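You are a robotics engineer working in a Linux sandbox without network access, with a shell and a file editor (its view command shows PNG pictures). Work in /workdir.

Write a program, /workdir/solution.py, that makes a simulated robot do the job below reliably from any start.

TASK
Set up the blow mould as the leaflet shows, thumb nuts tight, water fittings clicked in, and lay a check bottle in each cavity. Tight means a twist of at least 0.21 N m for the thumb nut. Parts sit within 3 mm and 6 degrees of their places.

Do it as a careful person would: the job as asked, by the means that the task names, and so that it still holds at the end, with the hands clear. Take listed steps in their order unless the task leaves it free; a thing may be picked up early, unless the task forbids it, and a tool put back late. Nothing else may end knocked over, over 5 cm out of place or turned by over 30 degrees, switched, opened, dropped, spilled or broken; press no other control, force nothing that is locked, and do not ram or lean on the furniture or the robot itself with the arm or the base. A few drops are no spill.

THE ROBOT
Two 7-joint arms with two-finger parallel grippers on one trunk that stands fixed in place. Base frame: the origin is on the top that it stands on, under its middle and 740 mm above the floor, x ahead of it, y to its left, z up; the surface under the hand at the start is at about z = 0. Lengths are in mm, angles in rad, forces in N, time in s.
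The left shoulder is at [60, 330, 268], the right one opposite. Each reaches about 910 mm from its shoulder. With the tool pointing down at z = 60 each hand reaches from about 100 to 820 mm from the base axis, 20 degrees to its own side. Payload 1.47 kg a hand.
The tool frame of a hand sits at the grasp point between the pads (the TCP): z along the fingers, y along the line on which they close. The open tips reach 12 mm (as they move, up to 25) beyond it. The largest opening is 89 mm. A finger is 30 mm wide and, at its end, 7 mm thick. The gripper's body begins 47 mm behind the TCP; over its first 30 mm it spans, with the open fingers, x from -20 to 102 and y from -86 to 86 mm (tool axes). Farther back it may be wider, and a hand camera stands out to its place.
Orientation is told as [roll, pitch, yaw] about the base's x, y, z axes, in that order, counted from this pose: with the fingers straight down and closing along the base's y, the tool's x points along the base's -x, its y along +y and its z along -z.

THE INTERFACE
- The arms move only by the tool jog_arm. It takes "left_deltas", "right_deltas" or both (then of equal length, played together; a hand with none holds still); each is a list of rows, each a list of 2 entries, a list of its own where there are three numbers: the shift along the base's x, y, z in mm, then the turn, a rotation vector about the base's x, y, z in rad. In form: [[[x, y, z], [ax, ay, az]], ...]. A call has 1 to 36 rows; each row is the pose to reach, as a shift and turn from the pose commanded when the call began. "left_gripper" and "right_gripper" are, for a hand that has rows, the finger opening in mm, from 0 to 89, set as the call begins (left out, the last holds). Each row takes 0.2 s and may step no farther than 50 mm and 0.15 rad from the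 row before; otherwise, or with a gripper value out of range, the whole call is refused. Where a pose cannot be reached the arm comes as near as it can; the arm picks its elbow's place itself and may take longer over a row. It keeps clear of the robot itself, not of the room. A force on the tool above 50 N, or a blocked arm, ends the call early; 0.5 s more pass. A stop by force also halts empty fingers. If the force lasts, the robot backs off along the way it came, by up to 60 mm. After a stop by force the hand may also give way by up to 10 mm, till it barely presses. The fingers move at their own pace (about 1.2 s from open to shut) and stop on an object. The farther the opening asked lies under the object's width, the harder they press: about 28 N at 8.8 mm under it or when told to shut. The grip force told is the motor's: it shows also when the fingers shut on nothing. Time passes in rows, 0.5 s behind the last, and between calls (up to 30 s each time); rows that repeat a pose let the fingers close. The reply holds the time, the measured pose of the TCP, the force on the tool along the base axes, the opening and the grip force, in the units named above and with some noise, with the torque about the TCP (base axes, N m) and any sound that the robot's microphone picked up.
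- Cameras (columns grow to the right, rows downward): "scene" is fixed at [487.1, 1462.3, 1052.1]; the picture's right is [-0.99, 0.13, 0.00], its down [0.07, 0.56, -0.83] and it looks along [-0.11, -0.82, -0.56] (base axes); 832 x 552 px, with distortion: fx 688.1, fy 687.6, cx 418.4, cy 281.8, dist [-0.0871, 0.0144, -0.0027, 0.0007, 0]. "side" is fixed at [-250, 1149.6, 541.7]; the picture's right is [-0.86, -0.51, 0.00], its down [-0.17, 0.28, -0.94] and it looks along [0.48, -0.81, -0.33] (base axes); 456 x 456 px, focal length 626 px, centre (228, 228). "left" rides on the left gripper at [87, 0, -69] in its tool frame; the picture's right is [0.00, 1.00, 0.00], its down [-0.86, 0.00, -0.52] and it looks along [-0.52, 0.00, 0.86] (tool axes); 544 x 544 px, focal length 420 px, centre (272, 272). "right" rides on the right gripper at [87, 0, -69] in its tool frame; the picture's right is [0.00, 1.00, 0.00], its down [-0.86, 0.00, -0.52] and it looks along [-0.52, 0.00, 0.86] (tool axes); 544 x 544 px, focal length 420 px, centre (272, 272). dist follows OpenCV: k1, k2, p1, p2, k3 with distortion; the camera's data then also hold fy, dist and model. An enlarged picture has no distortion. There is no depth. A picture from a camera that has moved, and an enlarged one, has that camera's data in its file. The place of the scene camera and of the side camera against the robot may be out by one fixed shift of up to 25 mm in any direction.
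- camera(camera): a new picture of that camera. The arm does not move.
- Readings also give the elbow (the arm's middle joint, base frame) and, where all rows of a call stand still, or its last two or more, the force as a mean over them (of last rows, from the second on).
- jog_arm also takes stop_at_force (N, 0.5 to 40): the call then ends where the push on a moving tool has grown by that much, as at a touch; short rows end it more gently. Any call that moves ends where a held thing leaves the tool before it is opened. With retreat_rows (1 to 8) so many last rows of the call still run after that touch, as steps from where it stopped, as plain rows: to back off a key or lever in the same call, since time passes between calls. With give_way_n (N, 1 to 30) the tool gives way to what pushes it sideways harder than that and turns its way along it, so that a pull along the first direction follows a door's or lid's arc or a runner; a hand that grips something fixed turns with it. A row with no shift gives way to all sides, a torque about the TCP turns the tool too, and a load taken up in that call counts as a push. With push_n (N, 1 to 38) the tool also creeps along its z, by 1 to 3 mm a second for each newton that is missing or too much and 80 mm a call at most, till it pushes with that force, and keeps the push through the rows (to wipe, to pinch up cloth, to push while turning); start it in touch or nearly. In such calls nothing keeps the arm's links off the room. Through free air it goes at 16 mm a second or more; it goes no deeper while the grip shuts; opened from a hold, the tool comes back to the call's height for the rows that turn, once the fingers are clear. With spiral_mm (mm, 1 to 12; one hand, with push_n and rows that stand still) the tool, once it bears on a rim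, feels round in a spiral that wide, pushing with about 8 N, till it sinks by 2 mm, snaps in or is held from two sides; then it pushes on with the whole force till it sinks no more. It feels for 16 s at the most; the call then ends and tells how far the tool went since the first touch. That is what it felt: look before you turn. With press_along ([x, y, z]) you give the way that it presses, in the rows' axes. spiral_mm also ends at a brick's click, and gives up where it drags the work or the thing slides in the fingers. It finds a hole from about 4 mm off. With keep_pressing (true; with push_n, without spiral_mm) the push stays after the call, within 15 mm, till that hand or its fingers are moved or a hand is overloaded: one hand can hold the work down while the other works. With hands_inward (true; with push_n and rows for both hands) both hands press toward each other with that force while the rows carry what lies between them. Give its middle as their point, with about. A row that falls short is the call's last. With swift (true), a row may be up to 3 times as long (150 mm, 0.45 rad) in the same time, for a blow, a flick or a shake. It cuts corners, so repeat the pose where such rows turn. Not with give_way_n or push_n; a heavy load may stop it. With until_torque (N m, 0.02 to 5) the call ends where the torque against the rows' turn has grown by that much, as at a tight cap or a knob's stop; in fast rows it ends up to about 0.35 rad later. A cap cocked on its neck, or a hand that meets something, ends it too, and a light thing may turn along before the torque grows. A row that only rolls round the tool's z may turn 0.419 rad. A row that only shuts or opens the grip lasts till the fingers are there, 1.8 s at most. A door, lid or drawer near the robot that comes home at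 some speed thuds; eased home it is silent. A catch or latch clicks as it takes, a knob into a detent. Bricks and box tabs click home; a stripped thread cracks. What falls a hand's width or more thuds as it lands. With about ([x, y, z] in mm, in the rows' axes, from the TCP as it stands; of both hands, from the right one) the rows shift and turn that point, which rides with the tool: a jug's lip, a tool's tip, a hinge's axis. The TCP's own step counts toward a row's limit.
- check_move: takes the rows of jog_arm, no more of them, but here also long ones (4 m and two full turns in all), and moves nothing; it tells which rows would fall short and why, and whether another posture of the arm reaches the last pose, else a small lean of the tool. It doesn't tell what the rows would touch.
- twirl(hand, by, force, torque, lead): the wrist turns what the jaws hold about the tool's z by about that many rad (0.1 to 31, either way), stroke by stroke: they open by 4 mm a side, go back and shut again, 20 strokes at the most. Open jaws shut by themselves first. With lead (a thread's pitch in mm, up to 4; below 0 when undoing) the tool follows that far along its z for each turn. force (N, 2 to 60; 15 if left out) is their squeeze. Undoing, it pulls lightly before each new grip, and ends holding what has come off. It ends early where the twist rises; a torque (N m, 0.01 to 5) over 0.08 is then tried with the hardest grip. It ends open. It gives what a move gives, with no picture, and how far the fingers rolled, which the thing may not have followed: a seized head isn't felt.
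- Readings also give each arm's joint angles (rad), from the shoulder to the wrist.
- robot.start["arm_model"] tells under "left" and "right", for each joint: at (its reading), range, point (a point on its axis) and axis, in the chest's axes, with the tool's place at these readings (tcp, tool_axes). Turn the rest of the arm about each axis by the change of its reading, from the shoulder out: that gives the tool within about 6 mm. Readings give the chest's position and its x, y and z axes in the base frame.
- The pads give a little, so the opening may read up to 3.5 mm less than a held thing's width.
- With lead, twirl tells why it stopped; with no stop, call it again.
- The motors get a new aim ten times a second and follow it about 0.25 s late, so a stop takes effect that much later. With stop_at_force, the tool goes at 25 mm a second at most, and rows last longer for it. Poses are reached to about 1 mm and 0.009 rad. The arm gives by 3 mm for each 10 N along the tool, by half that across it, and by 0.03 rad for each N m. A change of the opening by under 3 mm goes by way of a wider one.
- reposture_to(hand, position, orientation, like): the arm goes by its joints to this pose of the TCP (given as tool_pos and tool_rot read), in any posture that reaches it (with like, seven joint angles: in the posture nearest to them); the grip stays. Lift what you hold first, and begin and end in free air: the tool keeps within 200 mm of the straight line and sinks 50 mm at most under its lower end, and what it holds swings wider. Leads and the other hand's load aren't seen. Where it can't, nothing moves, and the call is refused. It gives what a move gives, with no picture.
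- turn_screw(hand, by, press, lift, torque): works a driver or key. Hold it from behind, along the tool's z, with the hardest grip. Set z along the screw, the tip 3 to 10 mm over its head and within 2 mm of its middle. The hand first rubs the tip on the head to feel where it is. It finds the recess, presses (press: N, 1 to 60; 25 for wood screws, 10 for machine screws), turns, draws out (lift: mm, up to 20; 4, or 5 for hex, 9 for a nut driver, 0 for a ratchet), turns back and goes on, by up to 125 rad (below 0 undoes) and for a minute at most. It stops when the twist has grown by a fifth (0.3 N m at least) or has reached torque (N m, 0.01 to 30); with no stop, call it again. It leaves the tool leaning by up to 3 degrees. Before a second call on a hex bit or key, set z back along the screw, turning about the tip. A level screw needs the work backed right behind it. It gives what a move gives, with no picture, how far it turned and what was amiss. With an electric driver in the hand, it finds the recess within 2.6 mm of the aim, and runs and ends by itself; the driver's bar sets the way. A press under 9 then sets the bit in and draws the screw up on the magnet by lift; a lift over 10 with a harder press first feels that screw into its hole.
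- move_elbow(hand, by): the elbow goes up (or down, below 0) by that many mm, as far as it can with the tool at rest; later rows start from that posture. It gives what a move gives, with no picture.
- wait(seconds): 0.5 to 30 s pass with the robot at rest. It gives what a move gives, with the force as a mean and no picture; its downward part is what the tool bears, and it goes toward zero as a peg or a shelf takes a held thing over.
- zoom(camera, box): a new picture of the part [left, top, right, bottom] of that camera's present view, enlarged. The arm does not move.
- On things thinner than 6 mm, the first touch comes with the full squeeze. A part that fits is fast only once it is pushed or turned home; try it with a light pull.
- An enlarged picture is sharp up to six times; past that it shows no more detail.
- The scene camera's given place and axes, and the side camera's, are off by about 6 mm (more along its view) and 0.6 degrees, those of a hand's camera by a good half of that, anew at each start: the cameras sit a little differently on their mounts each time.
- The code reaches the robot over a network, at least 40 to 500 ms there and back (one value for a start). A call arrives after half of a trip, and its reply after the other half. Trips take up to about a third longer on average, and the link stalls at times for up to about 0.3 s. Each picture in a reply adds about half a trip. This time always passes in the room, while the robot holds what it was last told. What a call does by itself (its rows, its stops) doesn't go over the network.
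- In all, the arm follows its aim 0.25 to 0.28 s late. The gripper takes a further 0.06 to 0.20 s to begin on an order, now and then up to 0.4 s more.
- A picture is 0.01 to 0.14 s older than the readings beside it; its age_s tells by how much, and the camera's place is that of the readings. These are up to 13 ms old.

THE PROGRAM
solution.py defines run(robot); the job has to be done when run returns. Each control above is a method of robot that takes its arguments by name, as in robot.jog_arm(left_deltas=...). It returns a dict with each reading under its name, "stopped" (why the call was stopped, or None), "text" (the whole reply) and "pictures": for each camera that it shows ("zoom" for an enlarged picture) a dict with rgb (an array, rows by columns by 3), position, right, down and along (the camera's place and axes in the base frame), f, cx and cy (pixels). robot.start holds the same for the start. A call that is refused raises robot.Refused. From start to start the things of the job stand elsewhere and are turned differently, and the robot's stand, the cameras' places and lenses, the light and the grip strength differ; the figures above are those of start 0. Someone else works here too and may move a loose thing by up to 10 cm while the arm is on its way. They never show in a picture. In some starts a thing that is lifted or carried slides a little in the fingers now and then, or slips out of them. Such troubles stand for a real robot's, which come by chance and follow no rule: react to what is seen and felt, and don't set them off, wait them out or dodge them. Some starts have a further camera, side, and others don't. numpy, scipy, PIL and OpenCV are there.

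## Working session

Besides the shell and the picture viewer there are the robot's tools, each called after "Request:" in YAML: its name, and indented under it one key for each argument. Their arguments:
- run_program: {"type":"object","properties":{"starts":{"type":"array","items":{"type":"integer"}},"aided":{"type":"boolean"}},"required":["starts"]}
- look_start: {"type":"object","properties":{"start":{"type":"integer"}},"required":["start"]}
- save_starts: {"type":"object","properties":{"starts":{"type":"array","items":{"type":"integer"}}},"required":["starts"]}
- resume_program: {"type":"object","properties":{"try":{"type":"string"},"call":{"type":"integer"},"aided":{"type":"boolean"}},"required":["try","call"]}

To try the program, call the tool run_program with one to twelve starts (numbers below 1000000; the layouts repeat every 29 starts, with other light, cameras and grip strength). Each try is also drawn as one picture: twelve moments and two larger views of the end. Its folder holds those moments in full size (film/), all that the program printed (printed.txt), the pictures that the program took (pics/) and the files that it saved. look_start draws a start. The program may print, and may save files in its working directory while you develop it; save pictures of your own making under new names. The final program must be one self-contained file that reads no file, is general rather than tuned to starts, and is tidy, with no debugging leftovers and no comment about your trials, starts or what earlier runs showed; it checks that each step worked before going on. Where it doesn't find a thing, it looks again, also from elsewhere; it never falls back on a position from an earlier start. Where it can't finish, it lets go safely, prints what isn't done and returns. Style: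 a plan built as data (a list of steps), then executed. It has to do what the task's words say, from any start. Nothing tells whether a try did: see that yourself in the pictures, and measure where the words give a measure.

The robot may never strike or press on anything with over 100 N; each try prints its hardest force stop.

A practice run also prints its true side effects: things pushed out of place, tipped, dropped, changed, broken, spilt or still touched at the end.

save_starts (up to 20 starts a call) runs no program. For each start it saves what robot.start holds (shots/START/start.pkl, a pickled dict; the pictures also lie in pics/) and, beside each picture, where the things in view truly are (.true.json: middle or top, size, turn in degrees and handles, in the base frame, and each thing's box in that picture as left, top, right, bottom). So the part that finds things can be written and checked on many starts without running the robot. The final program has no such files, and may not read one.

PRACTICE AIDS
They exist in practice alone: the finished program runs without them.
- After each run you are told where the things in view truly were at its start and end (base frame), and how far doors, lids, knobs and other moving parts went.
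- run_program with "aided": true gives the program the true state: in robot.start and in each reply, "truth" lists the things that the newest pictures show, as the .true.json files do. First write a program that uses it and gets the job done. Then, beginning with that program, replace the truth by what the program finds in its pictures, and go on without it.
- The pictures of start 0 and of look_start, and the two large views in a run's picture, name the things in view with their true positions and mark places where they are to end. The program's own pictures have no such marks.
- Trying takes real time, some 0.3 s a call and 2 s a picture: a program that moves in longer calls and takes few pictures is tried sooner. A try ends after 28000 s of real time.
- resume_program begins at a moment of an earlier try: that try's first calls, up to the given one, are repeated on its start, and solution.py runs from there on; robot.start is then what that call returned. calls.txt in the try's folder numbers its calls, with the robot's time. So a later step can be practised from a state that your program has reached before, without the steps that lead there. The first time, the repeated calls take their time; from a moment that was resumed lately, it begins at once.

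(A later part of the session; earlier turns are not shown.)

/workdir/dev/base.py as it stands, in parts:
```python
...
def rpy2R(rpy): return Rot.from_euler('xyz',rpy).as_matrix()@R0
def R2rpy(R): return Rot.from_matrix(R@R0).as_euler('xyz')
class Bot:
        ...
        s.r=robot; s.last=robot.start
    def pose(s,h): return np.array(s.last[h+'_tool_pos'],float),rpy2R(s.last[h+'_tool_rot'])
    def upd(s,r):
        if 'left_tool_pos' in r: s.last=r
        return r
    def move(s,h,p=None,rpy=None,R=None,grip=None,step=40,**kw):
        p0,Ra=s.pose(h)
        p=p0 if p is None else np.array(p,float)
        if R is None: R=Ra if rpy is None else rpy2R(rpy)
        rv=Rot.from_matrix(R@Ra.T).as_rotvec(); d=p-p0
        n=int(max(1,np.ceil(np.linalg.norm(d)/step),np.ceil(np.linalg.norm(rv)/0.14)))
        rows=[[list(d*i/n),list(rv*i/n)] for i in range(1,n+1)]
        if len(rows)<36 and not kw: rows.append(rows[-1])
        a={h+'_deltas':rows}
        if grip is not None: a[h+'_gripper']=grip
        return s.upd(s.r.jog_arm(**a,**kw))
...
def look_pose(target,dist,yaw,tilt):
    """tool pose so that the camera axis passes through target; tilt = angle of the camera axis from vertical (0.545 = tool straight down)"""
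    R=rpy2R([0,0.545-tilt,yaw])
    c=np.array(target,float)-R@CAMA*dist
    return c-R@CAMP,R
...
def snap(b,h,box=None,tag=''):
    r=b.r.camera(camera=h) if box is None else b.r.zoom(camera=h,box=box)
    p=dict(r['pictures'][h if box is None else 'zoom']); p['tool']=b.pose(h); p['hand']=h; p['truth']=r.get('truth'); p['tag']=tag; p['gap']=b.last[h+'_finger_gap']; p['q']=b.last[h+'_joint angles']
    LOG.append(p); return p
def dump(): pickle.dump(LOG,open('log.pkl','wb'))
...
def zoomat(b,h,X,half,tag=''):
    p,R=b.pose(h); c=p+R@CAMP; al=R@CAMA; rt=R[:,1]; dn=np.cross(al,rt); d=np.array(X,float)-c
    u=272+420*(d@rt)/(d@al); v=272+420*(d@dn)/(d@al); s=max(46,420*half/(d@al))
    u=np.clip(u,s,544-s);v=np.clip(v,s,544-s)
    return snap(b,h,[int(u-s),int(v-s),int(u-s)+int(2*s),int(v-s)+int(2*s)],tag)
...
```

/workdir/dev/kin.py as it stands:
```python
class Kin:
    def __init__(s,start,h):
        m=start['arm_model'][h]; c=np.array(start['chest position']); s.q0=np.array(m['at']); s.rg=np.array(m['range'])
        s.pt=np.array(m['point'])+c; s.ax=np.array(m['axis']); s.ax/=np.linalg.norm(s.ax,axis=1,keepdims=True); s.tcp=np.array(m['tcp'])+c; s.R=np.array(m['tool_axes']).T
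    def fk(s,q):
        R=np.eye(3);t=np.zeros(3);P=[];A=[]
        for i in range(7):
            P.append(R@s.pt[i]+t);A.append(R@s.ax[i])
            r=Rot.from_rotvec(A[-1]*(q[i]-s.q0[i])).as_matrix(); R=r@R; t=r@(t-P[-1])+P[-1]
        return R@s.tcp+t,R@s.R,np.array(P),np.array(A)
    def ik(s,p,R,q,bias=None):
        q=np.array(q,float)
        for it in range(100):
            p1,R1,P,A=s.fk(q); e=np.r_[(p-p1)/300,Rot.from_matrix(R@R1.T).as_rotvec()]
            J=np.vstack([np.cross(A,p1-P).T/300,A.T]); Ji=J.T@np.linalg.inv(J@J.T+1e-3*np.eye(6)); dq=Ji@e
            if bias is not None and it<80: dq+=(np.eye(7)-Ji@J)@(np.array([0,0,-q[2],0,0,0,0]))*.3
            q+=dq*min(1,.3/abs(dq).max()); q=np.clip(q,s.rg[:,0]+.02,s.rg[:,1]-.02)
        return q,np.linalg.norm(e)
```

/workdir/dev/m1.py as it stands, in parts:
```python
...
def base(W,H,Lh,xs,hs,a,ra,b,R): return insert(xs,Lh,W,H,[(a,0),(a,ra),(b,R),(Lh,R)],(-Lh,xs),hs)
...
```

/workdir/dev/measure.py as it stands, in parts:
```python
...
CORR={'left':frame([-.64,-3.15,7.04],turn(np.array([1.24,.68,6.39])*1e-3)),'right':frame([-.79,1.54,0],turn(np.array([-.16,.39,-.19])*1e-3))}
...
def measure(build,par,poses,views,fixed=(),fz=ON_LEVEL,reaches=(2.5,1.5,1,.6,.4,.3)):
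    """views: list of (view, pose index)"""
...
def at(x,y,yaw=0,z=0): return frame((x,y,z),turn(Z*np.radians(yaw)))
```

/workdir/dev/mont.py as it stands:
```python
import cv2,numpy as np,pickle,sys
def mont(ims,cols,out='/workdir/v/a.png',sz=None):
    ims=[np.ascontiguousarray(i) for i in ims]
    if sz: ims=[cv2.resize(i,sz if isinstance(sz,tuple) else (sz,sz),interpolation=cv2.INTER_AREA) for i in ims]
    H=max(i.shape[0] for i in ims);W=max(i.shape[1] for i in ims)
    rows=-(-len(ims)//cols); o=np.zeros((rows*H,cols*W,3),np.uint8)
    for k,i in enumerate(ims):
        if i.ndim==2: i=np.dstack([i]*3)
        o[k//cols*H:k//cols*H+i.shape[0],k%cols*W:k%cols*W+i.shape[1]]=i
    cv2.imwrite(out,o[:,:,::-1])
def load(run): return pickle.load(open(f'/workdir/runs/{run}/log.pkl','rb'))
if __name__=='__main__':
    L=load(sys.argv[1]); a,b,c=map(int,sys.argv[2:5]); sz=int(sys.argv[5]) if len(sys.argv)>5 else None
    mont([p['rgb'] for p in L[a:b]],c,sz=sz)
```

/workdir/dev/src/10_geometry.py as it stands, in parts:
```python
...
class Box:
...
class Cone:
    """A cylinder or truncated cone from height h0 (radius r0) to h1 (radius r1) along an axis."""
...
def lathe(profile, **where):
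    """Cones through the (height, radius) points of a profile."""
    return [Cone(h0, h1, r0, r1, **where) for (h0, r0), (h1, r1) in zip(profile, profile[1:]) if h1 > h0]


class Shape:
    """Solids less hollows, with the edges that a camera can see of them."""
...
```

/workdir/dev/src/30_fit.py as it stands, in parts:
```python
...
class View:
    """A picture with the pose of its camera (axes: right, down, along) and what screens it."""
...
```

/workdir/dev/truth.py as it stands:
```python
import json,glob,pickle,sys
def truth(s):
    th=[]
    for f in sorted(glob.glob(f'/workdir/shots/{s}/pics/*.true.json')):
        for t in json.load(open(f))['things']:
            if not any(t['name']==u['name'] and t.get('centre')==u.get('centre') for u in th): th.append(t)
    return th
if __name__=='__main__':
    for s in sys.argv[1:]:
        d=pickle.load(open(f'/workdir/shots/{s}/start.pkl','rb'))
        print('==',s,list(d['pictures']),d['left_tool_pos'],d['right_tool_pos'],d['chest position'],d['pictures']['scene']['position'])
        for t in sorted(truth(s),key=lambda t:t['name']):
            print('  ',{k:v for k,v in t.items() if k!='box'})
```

View /workdir/v/a.png

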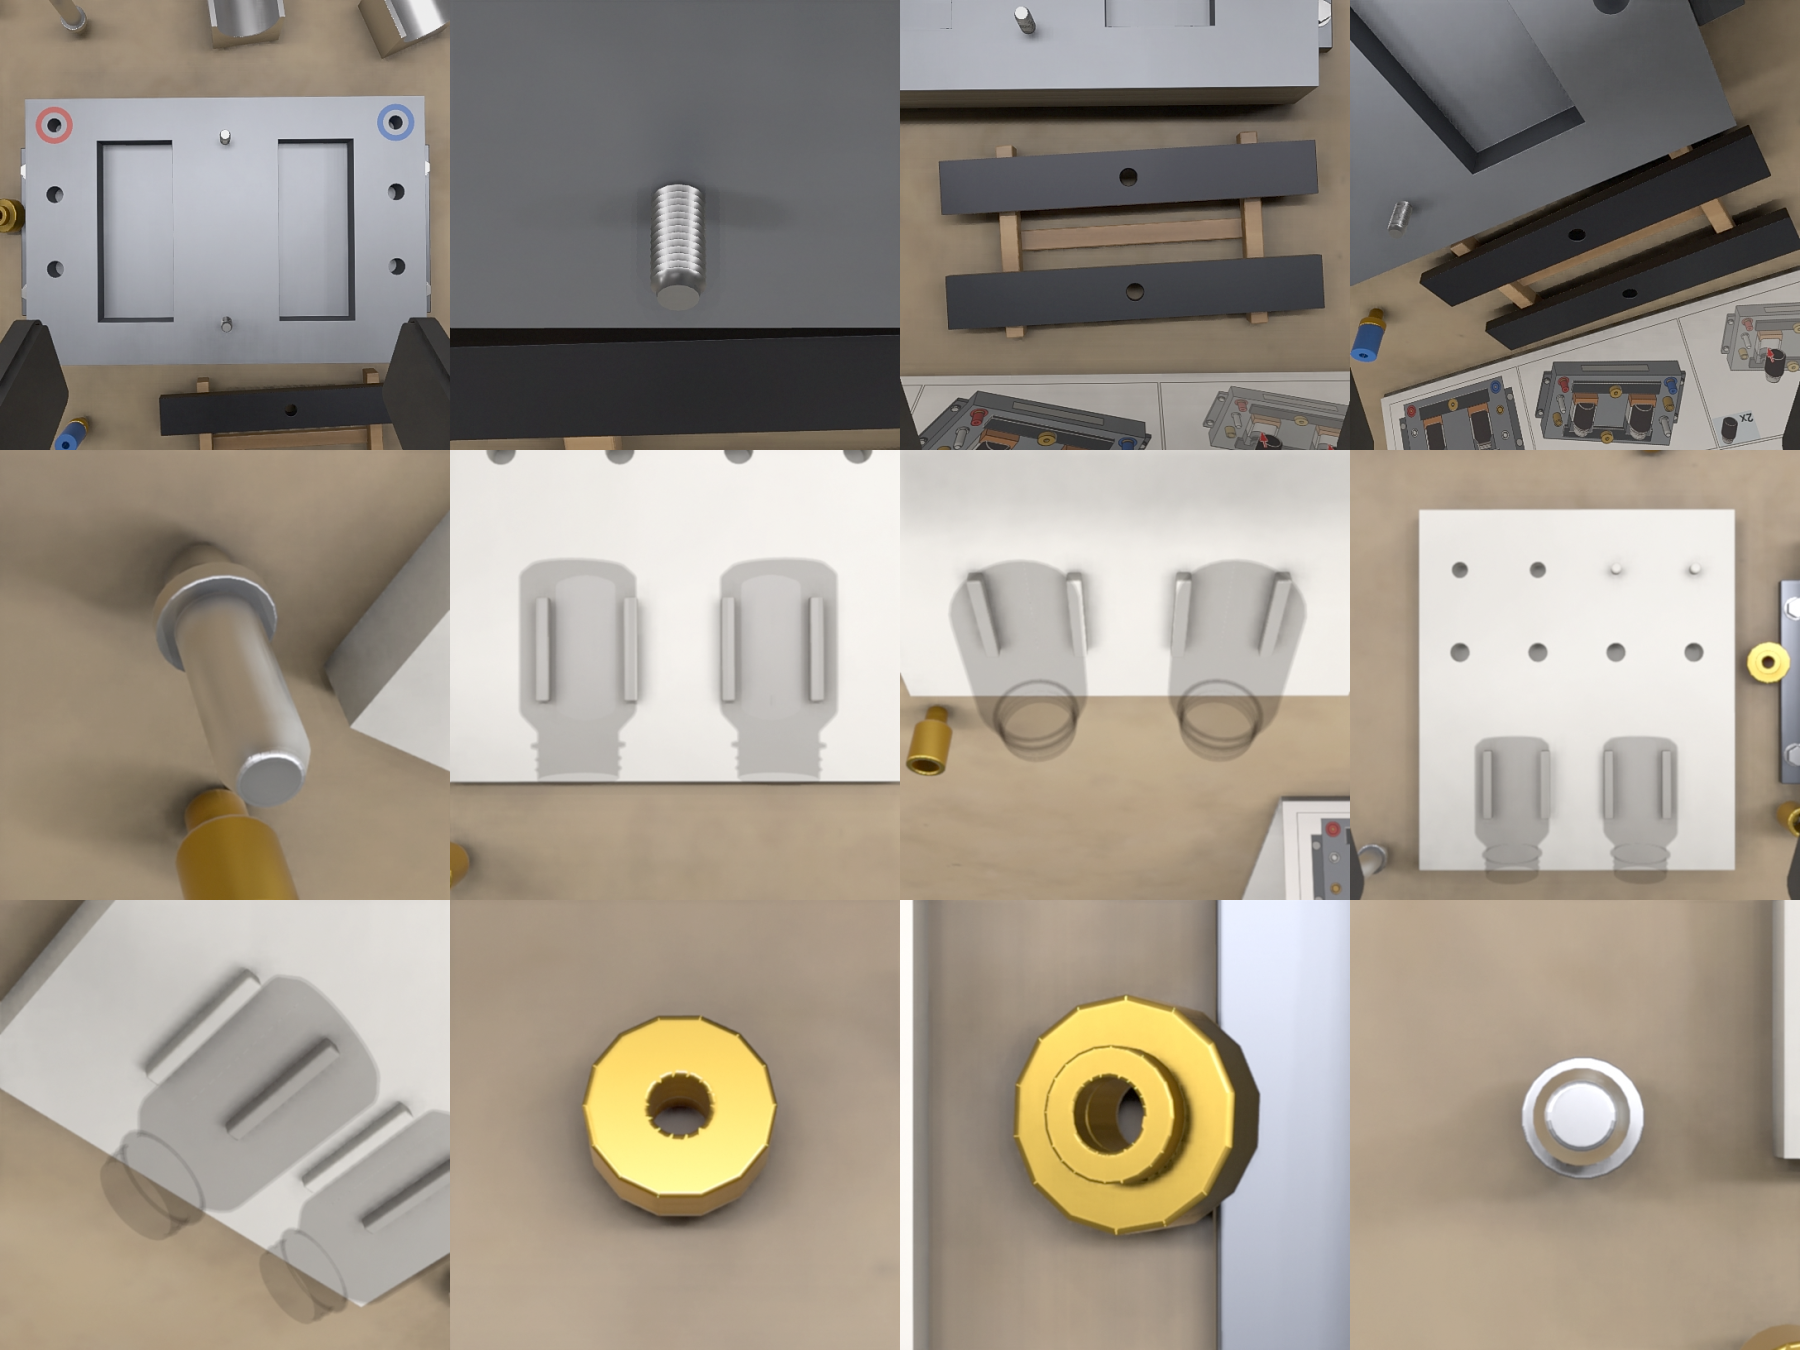

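```bash
cd /workdir; cat > dev/m2.py <<'E'
exec(open('/workdir/dev/measure.py').read())
L=load('011_start0'); V=[View(p,CORR[p['hand']]) for p in L]
M=load('006_start0'); W=[View(p,CORR[p['hand']]) for p in M]
def mould(a,b,H,px,py,pw,pz,sx,sh,sr,st,sc,hr,hx,hy,qx,qr):
    so=[Box((-a,a),(-b,b),(0,H))]
    for s in(1,-1): so+=lathe([(H,sr),(sc,sr),(sh,st)],at=(s*sx,0,0))
    ho=[]
    for s in(1,-1):
        ho+=[Box((-px,px),(s*(py-pw),s*(py+pw)),(pz,H)),Box((-px,px),(s*(py-pw),s*(py+pw)),(H-1,H+1))]
        for x,r in((hx,hr),(-hx,hr),(qx,qr)): ho+=[Cone(20,H,r,at=(x,s*hy,0)),Cone(H-1,H+1,r,at=(x,s*hy,0))]
    return Shape(so,ho,pitch=2)
ims=[]
ims+=measure(mould,dict(a=100,b=150,H=40,px=68.15,py=68,pw=28.5,pz=25,sx=68,sh=63,sr=4,st=3,sc=60,hr=6.15,hx=28,hy=128,qx=-80,qr=5.1),[at(305,50.5)],[(V[i],0) for i in (11,13,10,12)]+[(w,0) for w in W],fixed=['H'],reaches=(4,2.5,1.5,1,.6,.4))[:3]
def bar(a,b,z0,z1,r): return Shape([Box((-b,b),(-a,a),(z0,z1))],[Cone(z0,z1,r),Cone(z0-1,z1+1,r)])
ims+=measure(bar,dict(a=105,b=15,z0=12,z1=20,r=5),[at(449,101,3),at(513,104,3)],[(V[i],j) for i in(12,13) for j in (0,1)])[1:3]
def bottle(R,r0,h0,h1,h2,rn,H): return Shape(lathe([(0,r0),(h0,R),(h1,R),(h2,rn),(H,rn)],axis=X))
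ims+=measure(bottle,dict(R=23.5,r0=19.5,h0=4.5,h1=59,h2=67,rn=16.5,H=85),[at(340.5,-221,z=41.5),at(340.5,-301,z=41.5)],[(V[i],j) for i in(21,22,23,24) for j in (0,1)])[::2]
def pin(rs,hs,rc,hc,r,ht,rt,H): return Shape(lathe([(0,rs),(hs,rs),(hs,rc),(hc,rc),(hc,r),(ht,r),(H,rt)]),pitch=1)
ims+=measure(pin,dict(rs=5.6,hs=12,rc=9.8,hc=15,r=7,ht=51,rt=5,H=55),[at(424,-398)],[(V[14],0),(V[15],0)],fixed=['H','hs'],reaches=(1,.6,.4))[1:]
def nut(rs,hs,r,H,ri): return Shape(lathe([(0,rs),(hs,rs),(hs,r),(H,r)]),[Cone(-1,0,ri),Cone(0,H,ri),Cone(H,H+1,ri)],pitch=1)
ims+=measure(nut,dict(rs=8,hs=4,r=13.8,H=14,ri=4.3),[at(133,-208)],[(V[25],0)],fixed=['H'],reaches=(1,.6,.4))
mont(ims,4,sz=450)
E
time python dev/m2.py; python dev/truth.py 0 | cut -c1-220
```

```text
mould {'a': 99.93, 'b': 149.96, 'H': 40.0, 'px': 68.14, 'py': 67.86, 'pw': 28.51, 'pz': 24.62, 'sx': 68.11, 'sh': 58.15, 'sr': 3.79, 'st': 2.88, 'sc': 56.42, 'hr': 6.12, 'hx': 27.97, 'hy': 127.96, 'qx': -79.94, 'qr': 5.06} [([305.0, 50.6, 0.0], np.float64(0.1))] [0.79, 0.84, 0.88, 0.8, 0.9, 0.9, 0.87, 0.9, 0.91, 0.86, 0.86, 0.91, 0.81, 0.83, 0.87, 0.89, 0.86, 0.83, 0.85, 0.81]
bar {'a': 104.98, 'b': 15.02, 'z0': 12.05, 'z1': 19.74, 'r': 4.91} [([449.2, 101.7, 0.0], np.float64(2.8)), ([513.2, 104.8, 0.0], np.float64(2.8))] [0.91, 0.84, 0.92, 0.9]
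bottle {'R': 23.09, 'r0': 18.99, 'h0': 4.61, 'h1': 58.88, 'h2': 65.49, 'rn': 16.62, 'H': 84.32} [([340.3, -220.7, 41.5], np.float64(0.5)), ([340.4, -300.4, 41.5], np.float64(0.1))] [0.6, 0.61, 0.64, 0.67, 0.66, 0.6, 0.54, 0.55]
pin {'rs': 5.33, 'hs': 12.0, 'rc': 9.85, 'hc': 14.2, 'r': 6.7, 'ht': 51.81, 'rt': 4.84, 'H': 55.0} [([423.6, -397.9, 0.0], np.float64(-0.0))] [0.81, 0.57]
nut {'rs': 8.0, 'hs': 3.07, 'r': 13.44, 'H': 14.0, 'ri': 4.57} [([132.9, -208.2, 0.0], np.float64(-0.0))] [0.79]
== 0 ['scene', 'right', 'left', 'side'] [351.1, 173.2, 332.7] [423.7, -186.8, 304.1] [0.0, 0.2, 268.1] [ 487.1 1462.3 1052.1]
   {'name': 'base insert', 'centre': [375.0, 320.0, 19.0], 'size': [56.0, 38.0, 38.0], 'yaw': -179.0, 'tilt': 0, 'foot_top_z': [0.0, 38.0]}
   {'name': 'base insert', 'centre': [265.0, 438.0, 19.0], 'size': [56.0, 38.0, 38.0], 'yaw': 93.0, 'tilt': 0, 'foot_top_z': [0.0, 38.0]}
   {'name': 'blue water fitting', 'centre': [467.0, -73.0, 18.0], 'size': [18.0, 18.0, 36.0], 'yaw': 152.0, 'tilt': 0, 'foot_top_z': [0.0, 36.0]}
   {'name': 'body insert', 'centre': [122.0, 65.0, 19.0], 'size': [56.0, 50.0, 38.0], 'yaw': -82.0, 'tilt': 0, 'foot_top_z': [0.0, 38.0]}
   {'name': 'body insert', 'centre': [127.0, 200.0, 19.0], 'size': [56.0, 50.0, 38.0], 'yaw': -66.0, 'tilt': 0, 'foot_top_z': [0.0, 38.0]}
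   {'name': 'check bottle', 'centre': [383.0, -221.0, 42.0], 'size': [47.0, 47.0, 85.0], 'yaw': -90.0, 'tilt': 90, 'foot_top_z': [17.0, 66.0]}
   {'name': 'check bottle', 'centre': [383.0, -301.0, 42.0], 'size': [47.0, 47.0, 85.0], 'yaw': -90.0, 'tilt': 90, 'foot_top_z': [17.0, 66.0]}
   {'name': 'clamp bar', 'centre': [449.0, 101.0, 16.0], 'size': [210.0, 30.0, 8.0], 'yaw': -87.0, 'tilt': 0, 'foot_top_z': [12.0, 20.0]}
   {'name': 'clamp bar', 'centre': [513.0, 104.0, 16.0], 'size': [210.0, 30.0, 8.0], 'yaw': -87.0, 'tilt': 0, 'foot_top_z': [12.0, 20.0]}
   {'name': 'guide bush', 'centre': [395.0, -116.0, 18.0], 'size': [20.0, 20.0, 35.0], 'yaw': 48.0, 'tilt': 0, 'foot_top_z': [0.0, 35.0]}
   {'name': 'guide bush', 'centre': [467.0, -364.0, 18.0], 'size': [20.0, 20.0, 35.0], 'yaw': -88.0, 'tilt': 0, 'foot_top_z': [0.0, 35.0]}
   {'name': 'guide pin', 'centre': [132.0, -72.0, 28.0], 'size': [20.0, 20.0, 55.0], 'yaw': 15.0, 'tilt': 0, 'foot_top_z': [0.0, 55.0]}
   {'name': 'guide pin', 'centre': [424.0, -398.0, 28.0], 'size': [20.0, 20.0, 55.0], 'yaw': 158.0, 'tilt': 0, 'foot_top_z': [0.0, 55.0]}
   {'name': 'neck insert', 'centre': [235.0, 290.0, 19.0], 'size': [56.0, 47.0, 38.0], 'yaw': 119.0, 'tilt': 0, 'foot_top_z': [0.0, 38.0]}
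   {'name': 'neck insert', 'centre': [474.0, 439.0, 19.0], 'size': [56.0, 47.0, 38.0], 'yaw': 177.0, 'tilt': 0, 'foot_top_z': [0.0, 38.0]}
   {'name': 'thumb nut', 'centre': [133.0, -208.0, 7.0], 'size': [28.0, 28.0, 14.0], 'yaw': -129.0, 'tilt': 0, 'foot_top_z': [0.0, 14.0]}
real	0m45.779s
user	0m35.870s
sys	0m7.921s
```

View /workdir/v/a.png

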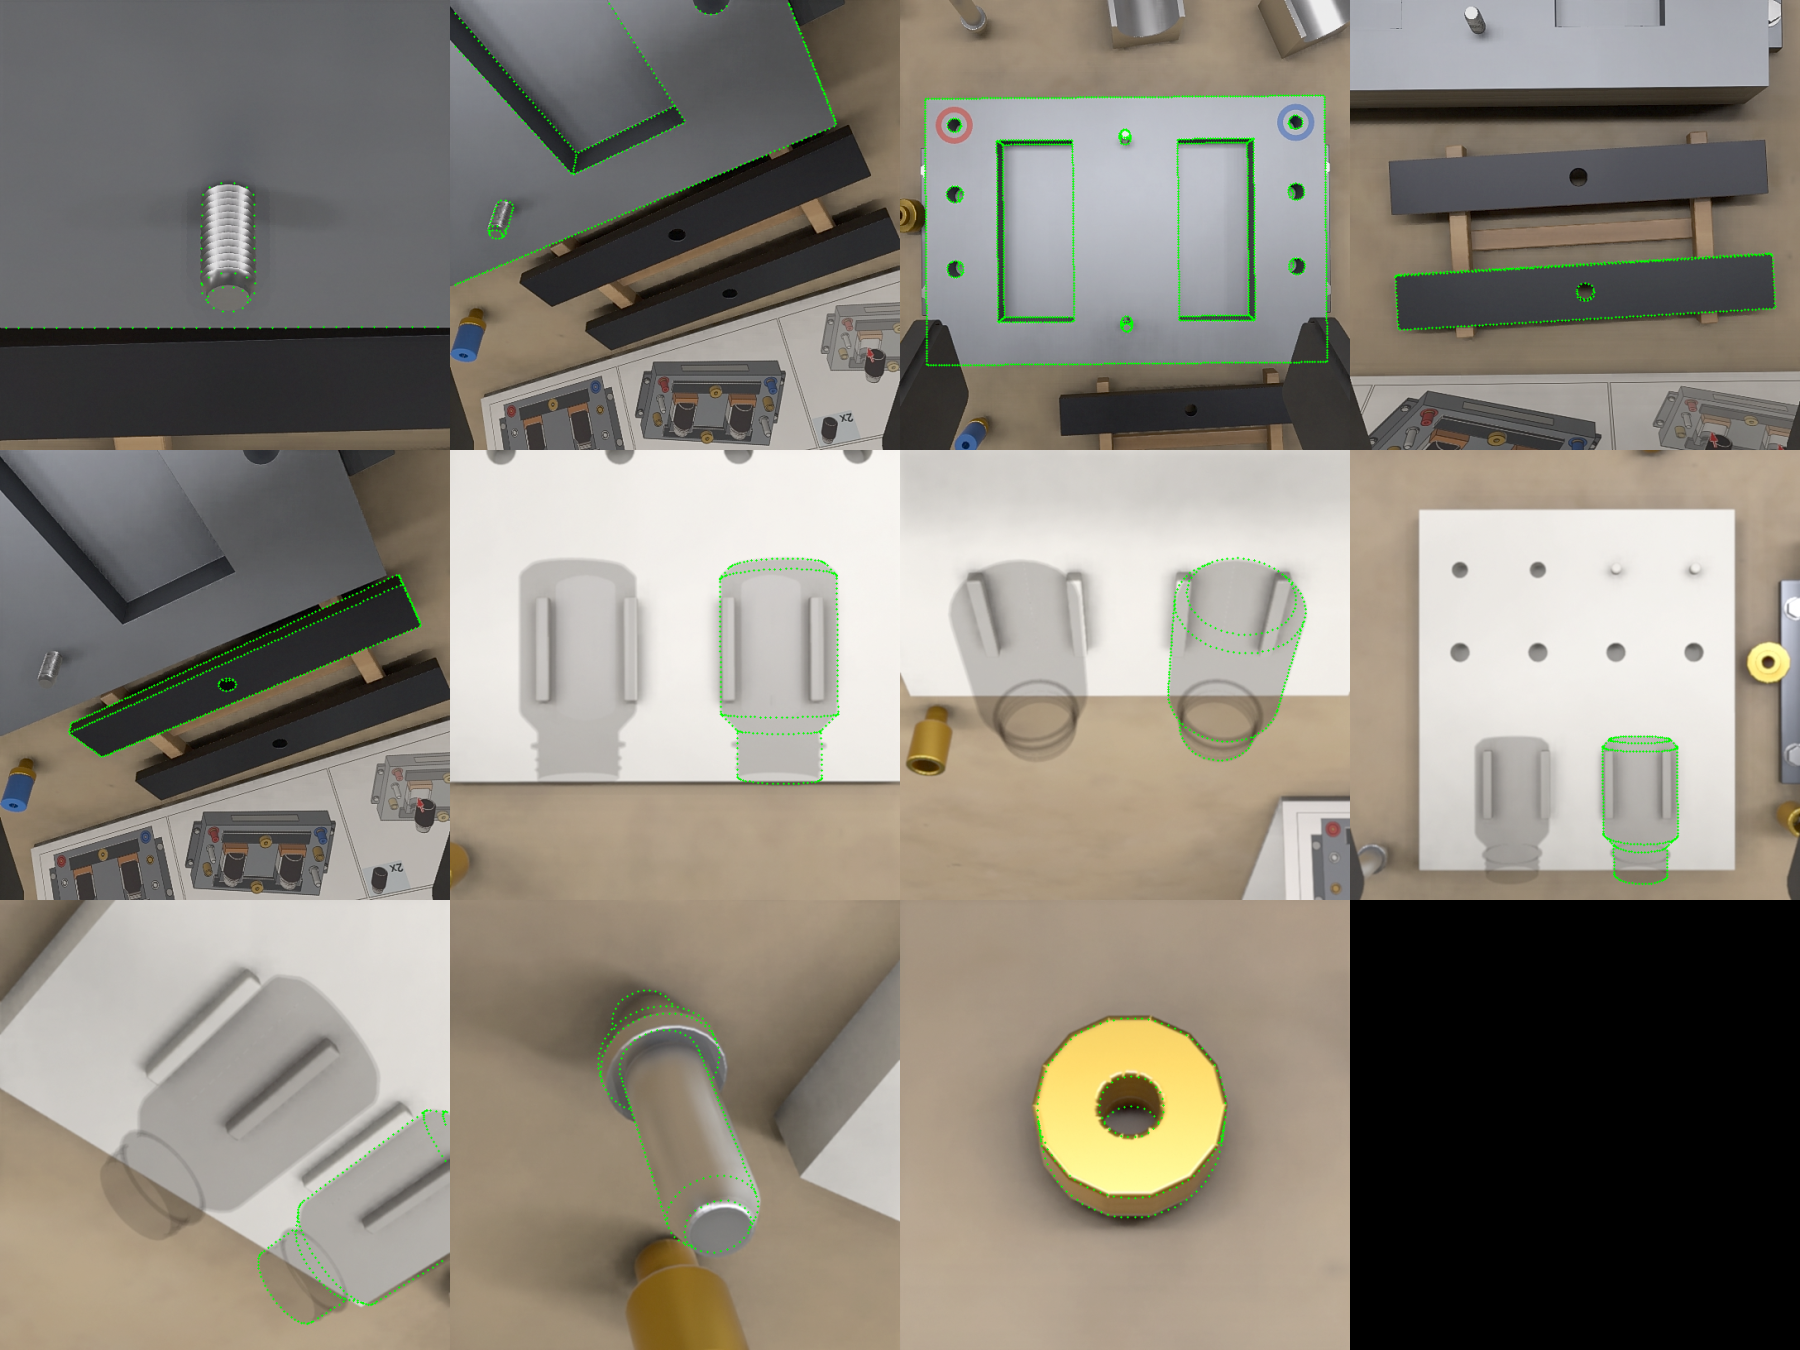

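```bash
cd /workdir
cat > solution.py <<'E'
exec(open('/workdir/dev/base.py').read()); exec(open('/workdir/dev/kin.py').read())
np.set_printoptions(precision=2,suppress=True,linewidth=200)
def tip(g): return np.sqrt(55**2-(g/2-9)**2)-30
def run(robot):
    b=Bot(robot); K={h:Kin(robot.start,h) for h in('left','right')}
    def say(tag,h,r):
        t=r['text']; extra=[l for l in t.split('\n') if not l.startswith(('left_','right_','chest','t:'))]
        print(tag,r['t'],r[h+'_tool_pos'],r[h+'_tool_rot'],'F',r[h+'_contact_force'],'T',r[h+'_wrist_torque'],'gap',r[h+'_finger_gap'],r[h+'_finger_force'],r['stopped'],extra)
    def rep(h,p,yaw,rpy=None):
        p=np.array(p,float); rpy=rpy or [0,0,yaw]; s=1 if h=='left' else -1
        a=np.arctan2(p[1]-330*s,p[0]-60); j7=(a-rpy[2]+np.pi+np.pi)%(2*np.pi)-np.pi
        q,e=K[h].ik(p,rpy2R(rpy),[a,-.3,0,1.5,0,1.5,j7],1)
        b.upd(robot.reposture_to(hand=h,position=list(p),orientation=list(rpy),like=list(q)))
    def still(h,g,n=1):
        return b.upd(robot.jog_arm(**{h+'_deltas':[[[0,0,0],[0,0,0]]]*n,h+'_gripper':g}))
    def pick(h,x,y,ztip,yaw,w,tag):
        rep(h,[x,y,170],yaw); still(h,min(89,w+14)); z=ztip+tip(w)
        b.move(h,[x,y,z+40],[0,0,yaw]); say(tag+' down',h,b.move(h,[x,y,z],[0,0,yaw],step=8,stop_at_force=6)); b.move(h,[x,y,z],[0,0,yaw])
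        say(tag+' shut',h,still(h,0)); say('  ',h,b.upd(robot.wait(seconds=.5)))
        b.move(h,[x,y,170],[0,0,yaw]); say(tag+' lifted',h,b.upd(robot.wait(seconds=.5))); snap(b,h,tag=tag)
    def lower(h,x,y,ztip,yaw,w,tag,above=25,f=6):
        rep(h,[x,y,170],yaw); z=ztip+tip(w); b.move(h,[x,y,z+above],[0,0,yaw]); say(tag+' hover',h,b.move(h,[x,y,z+above],[0,0,yaw])); snap(b,h,tag=tag)
        say(tag+' in (want %.1f)'%z,h,b.move(h,[x,y,z-3],[0,0,yaw],step=3,stop_at_force=f)); say('  ',h,b.upd(robot.wait(seconds=.5)))
    def leave(h,w,tag):
        say(tag+' open',h,still(h,min(89,w+10))); p,R=b.pose(h); b.move(h,[p[0],p[1],170],R=R); snap(b,h,tag=tag)
    def side(h,X):
        p,R=look_pose(X,260,1.5708,1.45); rep('right',p,0,list(R2rpy(R))); robot.wait(seconds=.5); zoomat(b,'right',X,40,'side')
    D=np.radians; ym=50.6
    rep('right',[300,-400,300],0)
    def ins(x,y,yaw,off,px,py,tag):
        a=D(yaw); pick('left',x+off*np.cos(a),y+off*np.sin(a),19,a,55.8,tag); lower('left',305+px+off,ym+py,24.6+19,0,55.8,tag); leave('left',55.8,tag)
    ins(375,320,-89,6,-48.8,-67.9,'base'); ins(265,438,183,6,-48.8,67.9,'base')
    ins(235,290,209,-6,44.3,-67.9,'neck'); ins(474,439,267,-6,44.3,67.9,'neck')
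    ins(122,65,8,0,-4.5,-67.9,'body'); ins(127,200,24,0,-4.5,67.9,'body')
    for x,y,px in((449.2,101.7,-68.1),(513.2,104.8,68.1)):
        pick('left',x,y,13.5,D(92.8),30,'bar'); lower('left',305+px,ym,41.6,D(90),30,'bar'); leave('left',30,'bar')
    rep('left',[300,400,300],0)
    h='right'
    pick(h,132.9,-208.2,5,D(-90),27.5,'nut'); lower(h,305-68.1,ym,53,D(-90),27.5,'nut',f=4)
    for i in range(3):
        r=b.upd(robot.twirl(hand=h,by=31,lead=1.25,torque=.3)); say('twirl',h,r); snap(b,h)
        if 'twist' in r['text'] or 'torque' in (r['stopped'] or ''): break
    leave(h,27.5,'nut')
    pick(h,467,-73,21,D(-90),17,'blue'); lower(h,225,ym+128,28+21,D(-90),17,'blue',f=5)
    p,R=b.pose(h); say('press',h,b.move(h,p-[0,0,14],R=R,step=1,stop_at_force=25)); say('  ',h,b.upd(robot.wait(seconds=.5))); leave(h,17,'blue')
    pick(h,424,-398,25,D(-180),14,'pin'); lower(h,277,ym-128,28+25,D(-90),14,'pin'); leave(h,14,'pin')
    pick(h,467,-364,18,D(-90),20,'bush'); lower(h,333,ym-128,28+18,D(-90),20,'bush'); leave(h,20,'bush')
    pick(h,340.3+32,-220.7,39.5,0,46.5,'bottle'); lower(h,305-37.3+32,ym-67.9,62.6+3,0,46.5,'bottle',f=3); leave(h,46.5,'bottle')
    dump()
E
```

```text
(no output)
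```

Request:
run_program:
  starts: [0]

```text
start 0: the program crashed; ended at 25 s after 12 calls; force stops 0; side effects: mould base0 is still touched; picture: runs/013_start0/film.png
truly, at the start (base frame, mm): base insert middle [375.0, 320.0, 19.0], turned -179.0 degrees; base insert middle [265.0, 438.0, 19.0], turned 93.0 degrees; body insert middle [122.0, 65.0, 19.0], turned -82.0 degrees; body insert middle [127.0, 200.0, 19.0], turned -66.0 degrees; neck insert middle [235.0, 290.0, 19.0], turned 119.0 degrees; neck insert middle [474.0, 439.0, 19.0], turned 177.0 degrees; clamp bar middle [449.0, 101.0, 16.0], turned -87.0 degrees; guide pin middle [132.0, -72.0, 28.0], turned 15.0 degrees; guide bush middle [395.0, -116.0, 18.0], turned 48.0 degrees; check bottle middle [383.0, -221.0, 42.0], turned -90.0 degrees; clamp bar middle [513.0, 104.0, 16.0], turned -87.0 degrees; guide pin middle [424.0, -398.0, 28.0], turned 158.0 degrees; guide bush middle [467.0, -364.0, 18.0], turned -88.0 degrees; check bottle middle [383.0, -301.0, 42.0], turned -90.0 degrees; blue water fitting middle [467.0, -73.0, 18.0], turned 152.0 degrees; thumb nut middle [133.0, -208.0, 7.0], turned -129.0 degrees
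truly, at the end (base frame, mm): base insert middle [374.0, 320.0, 148.0], turned -179.0 degrees; base insert middle [265.0, 438.0, 19.0], turned 93.0 degrees; body insert middle [122.0, 65.0, 19.0], turned -82.0 degrees; body insert middle [127.0, 200.0, 19.0], turned -66.0 degrees; neck insert middle [235.0, 290.0, 19.0], turned 119.0 degrees; neck insert middle [474.0, 439.0, 19.0], turned 177.0 degrees; clamp bar middle [449.0, 101.0, 16.0], turned -87.0 degrees; guide pin middle [132.0, -72.0, 28.0], turned 15.0 degrees; check bottle middle [383.0, -221.0, 42.0], turned -90.0 degrees; clamp bar middle [513.0, 104.0, 16.0], turned -87.0 degrees; guide pin middle [424.0, -398.0, 28.0], turned 158.0 degrees; guide bush middle [467.0, -364.0, 18.0], turned -88.0 degrees; check bottle middle [383.0, -301.0, 42.0], turned -90.0 degrees; blue water fitting middle [467.0, -73.0, 18.0], turned 152.0 degrees; thumb nut middle [133.0, -208.0, 7.0], turned -129.0 degrees; red water fitting middle [113.0, -150.0, 18.0], turned 95.0 degrees
base down 16.7 [375.1, 313.9, 41.2] [0.0, -0.003, -1.554] F [0.8, 0.0, -0.4] T [-0.02, -0.01, 0.01] gap 70.0 0.0 None ["left joints allow a turn about the tool's z of: [4.363, -2.269]"]
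base shut 20.1 [375.7, 313.5, 40.7] [0.0, -0.003, -1.554] F [0.2, 0.2, 1.7] T [0.02, -0.01, 0.0] gap 56.1 27.5 None ["left joints allow a turn about the tool's z of: [4.363, -2.269]"]
   21.4 [375.7, 313.5, 40.7] [0.0, -0.003, -1.554] F [0.1, 0.5, 0.6] T [-0.04, -0.11, -0.01] gap 56.1 27.2 None []
base lifted 24.5 [374.4, 314.2, 169.8] [0.0, 0.002, -1.55] F [-0.7, -0.2, -4.3] T [-0.02, 0.01, 0.0] gap 56.1 27.8 None []
Traceback (most recent call last):
  File "solution.py", line 32, in run
    ins(375,320,-89,6,-48.8,-67.9,'base'); ins(265,438,183,6,-48.8,67.9,'base')
    ~~~^^^^^^^^^^^^^^^^^^^^^^^^^^^^^^^^^^
  File "solution.py", line 31, in ins
    a=D(yaw); pick('left',x+off*np.cos(a),y+off*np.sin(a),19,a,55.8,tag); lower('left',305+px+off,ym+py,24.6+19,0,55.8,tag); leave('left',55.8,tag)
                                                                          ~~~~~^^^^^^^^^^^^^^^^^^^^^^^^^^^^^^^^^^^^^^^^^^^^
  File "solution.py", line 22, in lower
    rep(h,[x,y,170],yaw); z=ztip+tip(w); b.move(h,[x,y,z+above],[0,0,yaw]); say(tag+' hover',h,b.move(h,[x,y,z+above],[0,0,yaw])); snap(b,h,tag=tag)
    ~~~^^^^^^^^^^^^^^^^^
  File "solution.py", line 13, in rep
    b.upd(robot.reposture_to(hand=h,position=list(p),orientation=list(rpy),like=list(q)))
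          ~~~~~~~~~~~~~~~~~~^^^^^^^^^^^^^^^^^^^^^^^^^^^^^^^^^^^^^^^^^^^^^^^^^^^^^^^^^^^^
Refused: it found no way there; nothing moved
```

```bash
cd /workdir; python - <<'E'
import pickle,numpy as np
np.set_printoptions(precision=3,suppress=True,linewidth=200)
exec(open('dev/base.py').read()); exec(open('dev/kin.py').read())
for s in (0,5):
  d=pickle.load(open(f'shots/{s}/start.pkl','rb'))
  for h in('left','right'):
    k=Kin(d,h); print(h,k.rg.T); p,R,P,A=k.fk(np.zeros(7)); print(p,R.ravel()); print(np.hstack([P,A]))
print(d['text'])
E
cat runs/013_start0/calls.txt | cut -c1-250
```

```text
left [[-3.054 -2.025 -3.054 -0.052 -3.054 -1.658 -3.054]
 [ 3.054  2.059  3.054  3.159  3.054  3.107  3.054]]
[ -40.904  330.238 1150.431] [-1. -0.  0.  0. -1.  0.  0.  0.  1.]
[[  60.     330.2    268.1      0.       0.      -1.   ]
 [  60.     330.2    268.1      0.       1.       0.   ]
 [  60.079  330.231  561.102   -0.       0.      -1.   ]
 [ 112.542  330.202  561.123    0.       1.      -0.   ]
 [  35.051  330.281  903.626   -0.      -0.      -1.   ]
 [  35.051  330.281  903.626    0.       1.      -0.   ]
 [ -40.915  330.22  1000.631   -0.      -0.      -1.   ]]
right [[-3.054 -2.025 -3.054 -0.052 -3.054 -1.658 -3.054]
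 [ 3.054  2.059  3.054  3.159  3.054  3.107  3.054]]
[ -40.97  -329.972 1150.44 ] [-1. -0.  0.  0. -1. -0.  0. -0.  1.]
[[  60.    -329.8    268.1      0.       0.       1.   ]
 [  60.    -329.8    268.1      0.       1.       0.   ]
 [  60.044 -329.843  561.172    0.      -0.       1.   ]
 [ 112.534 -329.852  561.133    0.       1.       0.   ]
 [  35.033 -329.834  903.588   -0.      -0.       1.   ]
 [  35.033 -329.834  903.588    0.       1.       0.   ]
 [ -40.996 -329.894 1000.639    0.      -0.       1.   ]]
left [[-3.054 -2.025 -3.054 -0.052 -3.054 -1.658 -3.054]
 [ 3.054  2.059  3.054  3.159  3.054  3.107  3.054]]
[ -41.284  329.84  1150.248] [-1. -0. -0.  0. -1. -0. -0. -0.  1.]
[[  59.8    329.9    268.       0.       0.      -1.   ]
 [  59.8    329.9    268.      -0.       1.       0.   ]
 [  59.779  329.915  561.018   -0.      -0.      -1.   ]
 [ 112.32   329.905  561.022   -0.       1.       0.   ]
 [  34.796  329.889  903.451    0.      -0.      -1.   ]
 [  34.796  329.889  903.451   -0.       1.       0.   ]
 [ -41.278  329.841 1000.448    0.       0.      -1.   ]]
right [[-3.054 -2.025 -3.054 -0.052 -3.054 -1.658 -3.054]
 [ 3.054  2.059  3.054  3.159  3.054  3.107  3.054]]
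[ -41.187 -330.101 1150.387] [-1. -0.  0.  0. -1. -0.  0. -0.  1.]
[[  59.8   -330.1    268.       0.       0.       1.   ]
 [  59.8   -330.1    268.      -0.       1.       0.   ]
 [  59.839 -330.07   561.069    0.       0.       1.   ]
 [ 112.379 -330.044  561.032   -0.       1.      -0.   ]
 [  34.912 -330.022  903.499    0.       0.       1.   ]
 [  34.912 -330.022  903.499    0.       1.      -0.   ]
 [ -41.15  -330.078 1000.586    0.      -0.       1.   ]]
t: 0.0
left_tool_pos: [360.5, 153.0, 337.4]
left_tool_rot: [0.0, 0.0, 0.0]
left_contact_force: [-0.2, -0.3, -0.4]
left_wrist_torque: [0.0, 0.03, 0.02]
left_finger_gap: 88.7
left_finger_force: 0.0
left_joint angles: [1.075, -0.492, -0.415, 2.147, -0.194, 1.452, -2.414]
left_elbow: [33.0, 426.4, 549.7]
right_tool_pos: [342.7, -189.5, 337.0]
right_tool_rot: [0.0, 0.0, 0.0]
right_contact_force: [0.2, 0.3, -0.6]
right_wrist_torque: [-0.02, 0.01, 0.01]
right_finger_gap: 88.8
right_finger_force: 0.1
right_joint angles: [1.075, -0.628, -0.436, 2.227, -0.251, 1.501, -2.409]
right_elbow: [13.0, -456.2, 531.1]
chest position: [-0.2, -0.1, 268.0]
chest axes: [[1.0, 0.0, 0.0], [0.0, 1.0, 0.0], [0.0, 0.0, 1.0]]
1 6.8 s reposture_to
2 11.3 s reposture_to
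3 12.7 s jog_arm
4 14.3 s jog_arm
5 16.7 s jog_arm
6 18.0 s jog_arm
7 20.1 s jog_arm
8 21.4 s wait
9 23.2 s jog_arm
10 24.5 s wait
11 24.8 s camera
```

```bash
cd /workdir; python - <<'E'
s=open('solution.py').read()
s=s.replace("[a,-.3,0,1.5,0,1.5,j7],1)","[-s*a,-.3,0,1.5,0,1.5,-s*j7],1)")
s=s.replace("if not l.startswith(('left_','right_','chest','t:'))","if not l.startswith(('left','right','chest','t:'))")
s=s.replace("pick(h,340.3+32","pick(h,340.3+32")
open('solution.py','w').write(s)
E
```

```text
(no output)
```

Request:
run_program:
  starts: [0]
  aided: true

```text
start 0: the program ran to its end; ended at 416 s after 257 calls; force stops 0; side effects: none; picture: runs/014_start0/film.png
truly, at the start (base frame, mm): base insert middle [375.0, 320.0, 19.0], turned -179.0 degrees; base insert middle [265.0, 438.0, 19.0], turned 93.0 degrees; body insert middle [122.0, 65.0, 19.0], turned -82.0 degrees; body insert middle [127.0, 200.0, 19.0], turned -66.0 degrees; neck insert middle [235.0, 290.0, 19.0], turned 119.0 degrees; neck insert middle [474.0, 439.0, 19.0], turned 177.0 degrees; clamp bar middle [449.0, 101.0, 16.0], turned -87.0 degrees; guide pin middle [132.0, -72.0, 28.0], turned 15.0 degrees; guide bush middle [395.0, -116.0, 18.0], turned 48.0 degrees; check bottle middle [383.0, -221.0, 42.0], turned -90.0 degrees; clamp bar middle [513.0, 104.0, 16.0], turned -87.0 degrees; guide pin middle [424.0, -398.0, 28.0], turned 158.0 degrees; guide bush middle [467.0, -364.0, 18.0], turned -88.0 degrees; check bottle middle [383.0, -301.0, 42.0], turned -90.0 degrees; blue water fitting middle [467.0, -73.0, 18.0], turned 152.0 degrees; thumb nut middle [133.0, -208.0, 7.0], turned -129.0 degrees
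truly, at the end (base frame, mm): base insert middle [256.0, -18.0, 43.0], turned -90.0 degrees; base insert middle [257.0, 118.0, 43.0], turned -90.0 degrees; body insert middle [301.0, -19.0, 68.0], turned -90.0 degrees; body insert middle [127.0, 200.0, 19.0], turned -66.0 degrees; neck insert middle [350.0, -18.0, 43.0], turned -90.0 degrees; neck insert middle [461.0, 262.0, 19.0], turned 33.0 degrees; clamp bar middle [237.0, 50.0, 44.0], turned -90.0 degrees; guide pin middle [132.0, -72.0, 28.0], turned 15.0 degrees; guide bush middle [395.0, -116.0, 18.0], turned 48.0 degrees; check bottle middle [315.0, -18.0, 82.0], turned -87.0 degrees; clamp bar middle [374.0, 49.0, 44.0], turned -90.0 degrees; guide pin middle [277.0, -78.0, 55.0], turned -113.0 degrees; guide bush middle [329.0, -141.0, 18.0], turned 75.0 degrees; check bottle middle [383.0, -301.0, 42.0], turned -90.0 degrees; thumb nut middle [292.0, -130.0, 12.0], turned 87.0 degrees; blue water fitting middle [225.0, 179.0, 51.0], turned 148.0 degrees
 [467.5, -364.4, 43.1] [0.007, -0.003, -1.566] F [-0.1, -0.1, -0.2] T [0.03, -0.02, 0.01] gap 20.0 28.1 None []
   372.0 [467.5, -364.4, 43.1] [0.007, -0.003, -1.566] F [-0.4, -0.3, 0.1] T [0.01, 0.04, 0.0] gap 20.0 27.6 None []
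bush lifted 375.1 [466.4, -363.0, 170.4] [-0.004, -0.001, -1.574] F [-0.6, -0.7, -1.2] T [-0.03, -0.01, 0.02] gap 20.0 28.2 None []
bush hover 380.1 [333.2, -77.7, 96.4] [0.002, -0.004, -1.572] F [0.2, -0.2, -0.2] T [-0.04, 0.01, 0.02] gap 20.0 27.9 None []
bush in (want 71.0) 382.6 [333.1, -77.1, 83.1] [0.002, -0.004, -1.572] F [-0.2, -0.2, 0.0] T [0.0, -0.04, 0.02] gap 20.0 27.8 stopped in row 7 (right hand): the force on the tool changed by as much as was asked; the commanded pose now lies on the row's line, as far along as the tool got ["stopped in row 7 (right hand): the force on the tool changed by as much as was asked; the commanded pose now lies on the row's line, as far along as the tool got"]
   384.0 [333.1, -77.1, 83.1] [0.002, -0.004, -1.572] F [0.3, -0.7, -0.6] T [-0.05, 0.02, 0.0] gap 20.0 27.6 None []
bush open 385.4 [333.2, -77.1, 83.0] [0.002, -0.004, -1.572] F [-0.6, 0.4, 1.1] T [-0.03, 0.01, -0.01] gap 29.9 0.1 None []
bottle down 395.7 [373.1, -220.3, 62.5] [-0.002, 0.0, 0.007] F [1.1, -0.9, 0.5] T [-0.03, -0.01, -0.03] gap 60.8 0.1 None []
bottle shut 399.0 [371.8, -221.4, 63.2] [-0.002, 0.0, -0.001] F [0.0, -0.3, 0.4] T [0.01, -0.04, -0.02] gap 46.8 27.0 None []
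   400.3 [371.7, -221.4, 63.2] [-0.002, 0.0, -0.001] F [0.0, 1.3, -0.3] T [0.03, 0.02, 0.01] gap 46.8 27.4 None []
bottle lifted 403.3 [371.6, -220.8, 170.6] [0.003, 0.0, -0.003] F [-1.0, 0.1, 0.2] T [-0.01, 0.02, -0.04] gap 46.8 27.3 None []
bottle hover 408.7 [301.4, -16.4, 120.4] [0.0, 0.0, 0.001] F [-3.2, -8.8, 26.4] T [-0.28, 0.47, 0.35] gap 46.8 27.6 None []
bottle in (want 88.7) 410.2 [301.4, -17.4, 120.7] [0.0, -0.002, 0.0] F [0.9, -0.6, 1.9] T [-0.03, -0.04, 0.02] gap 46.8 26.7 stopped in row 2 (right hand): the force on the tool changed by as much as was asked; the commanded pose now lies on the row's line, as far along as the tool got ["stopped in row 2 (right hand): the force on the tool changed by as much as was asked; the commanded pose now lies on the row's line, as far along as the tool got"]
   411.5 [299.7, -17.7, 121.1] [-0.002, -0.009, -0.007] F [0.9, -0.2, 1.5] T [-0.02, 0.03, 0.04] gap 46.8 26.9 None []
bottle open 413.7 [299.6, -17.5, 119.9] [-0.002, -0.009, -0.007] F [0.0, -0.4, 0.4] T [-0.01, -0.02, 0.01] gap 56.9 0.1 None []
```

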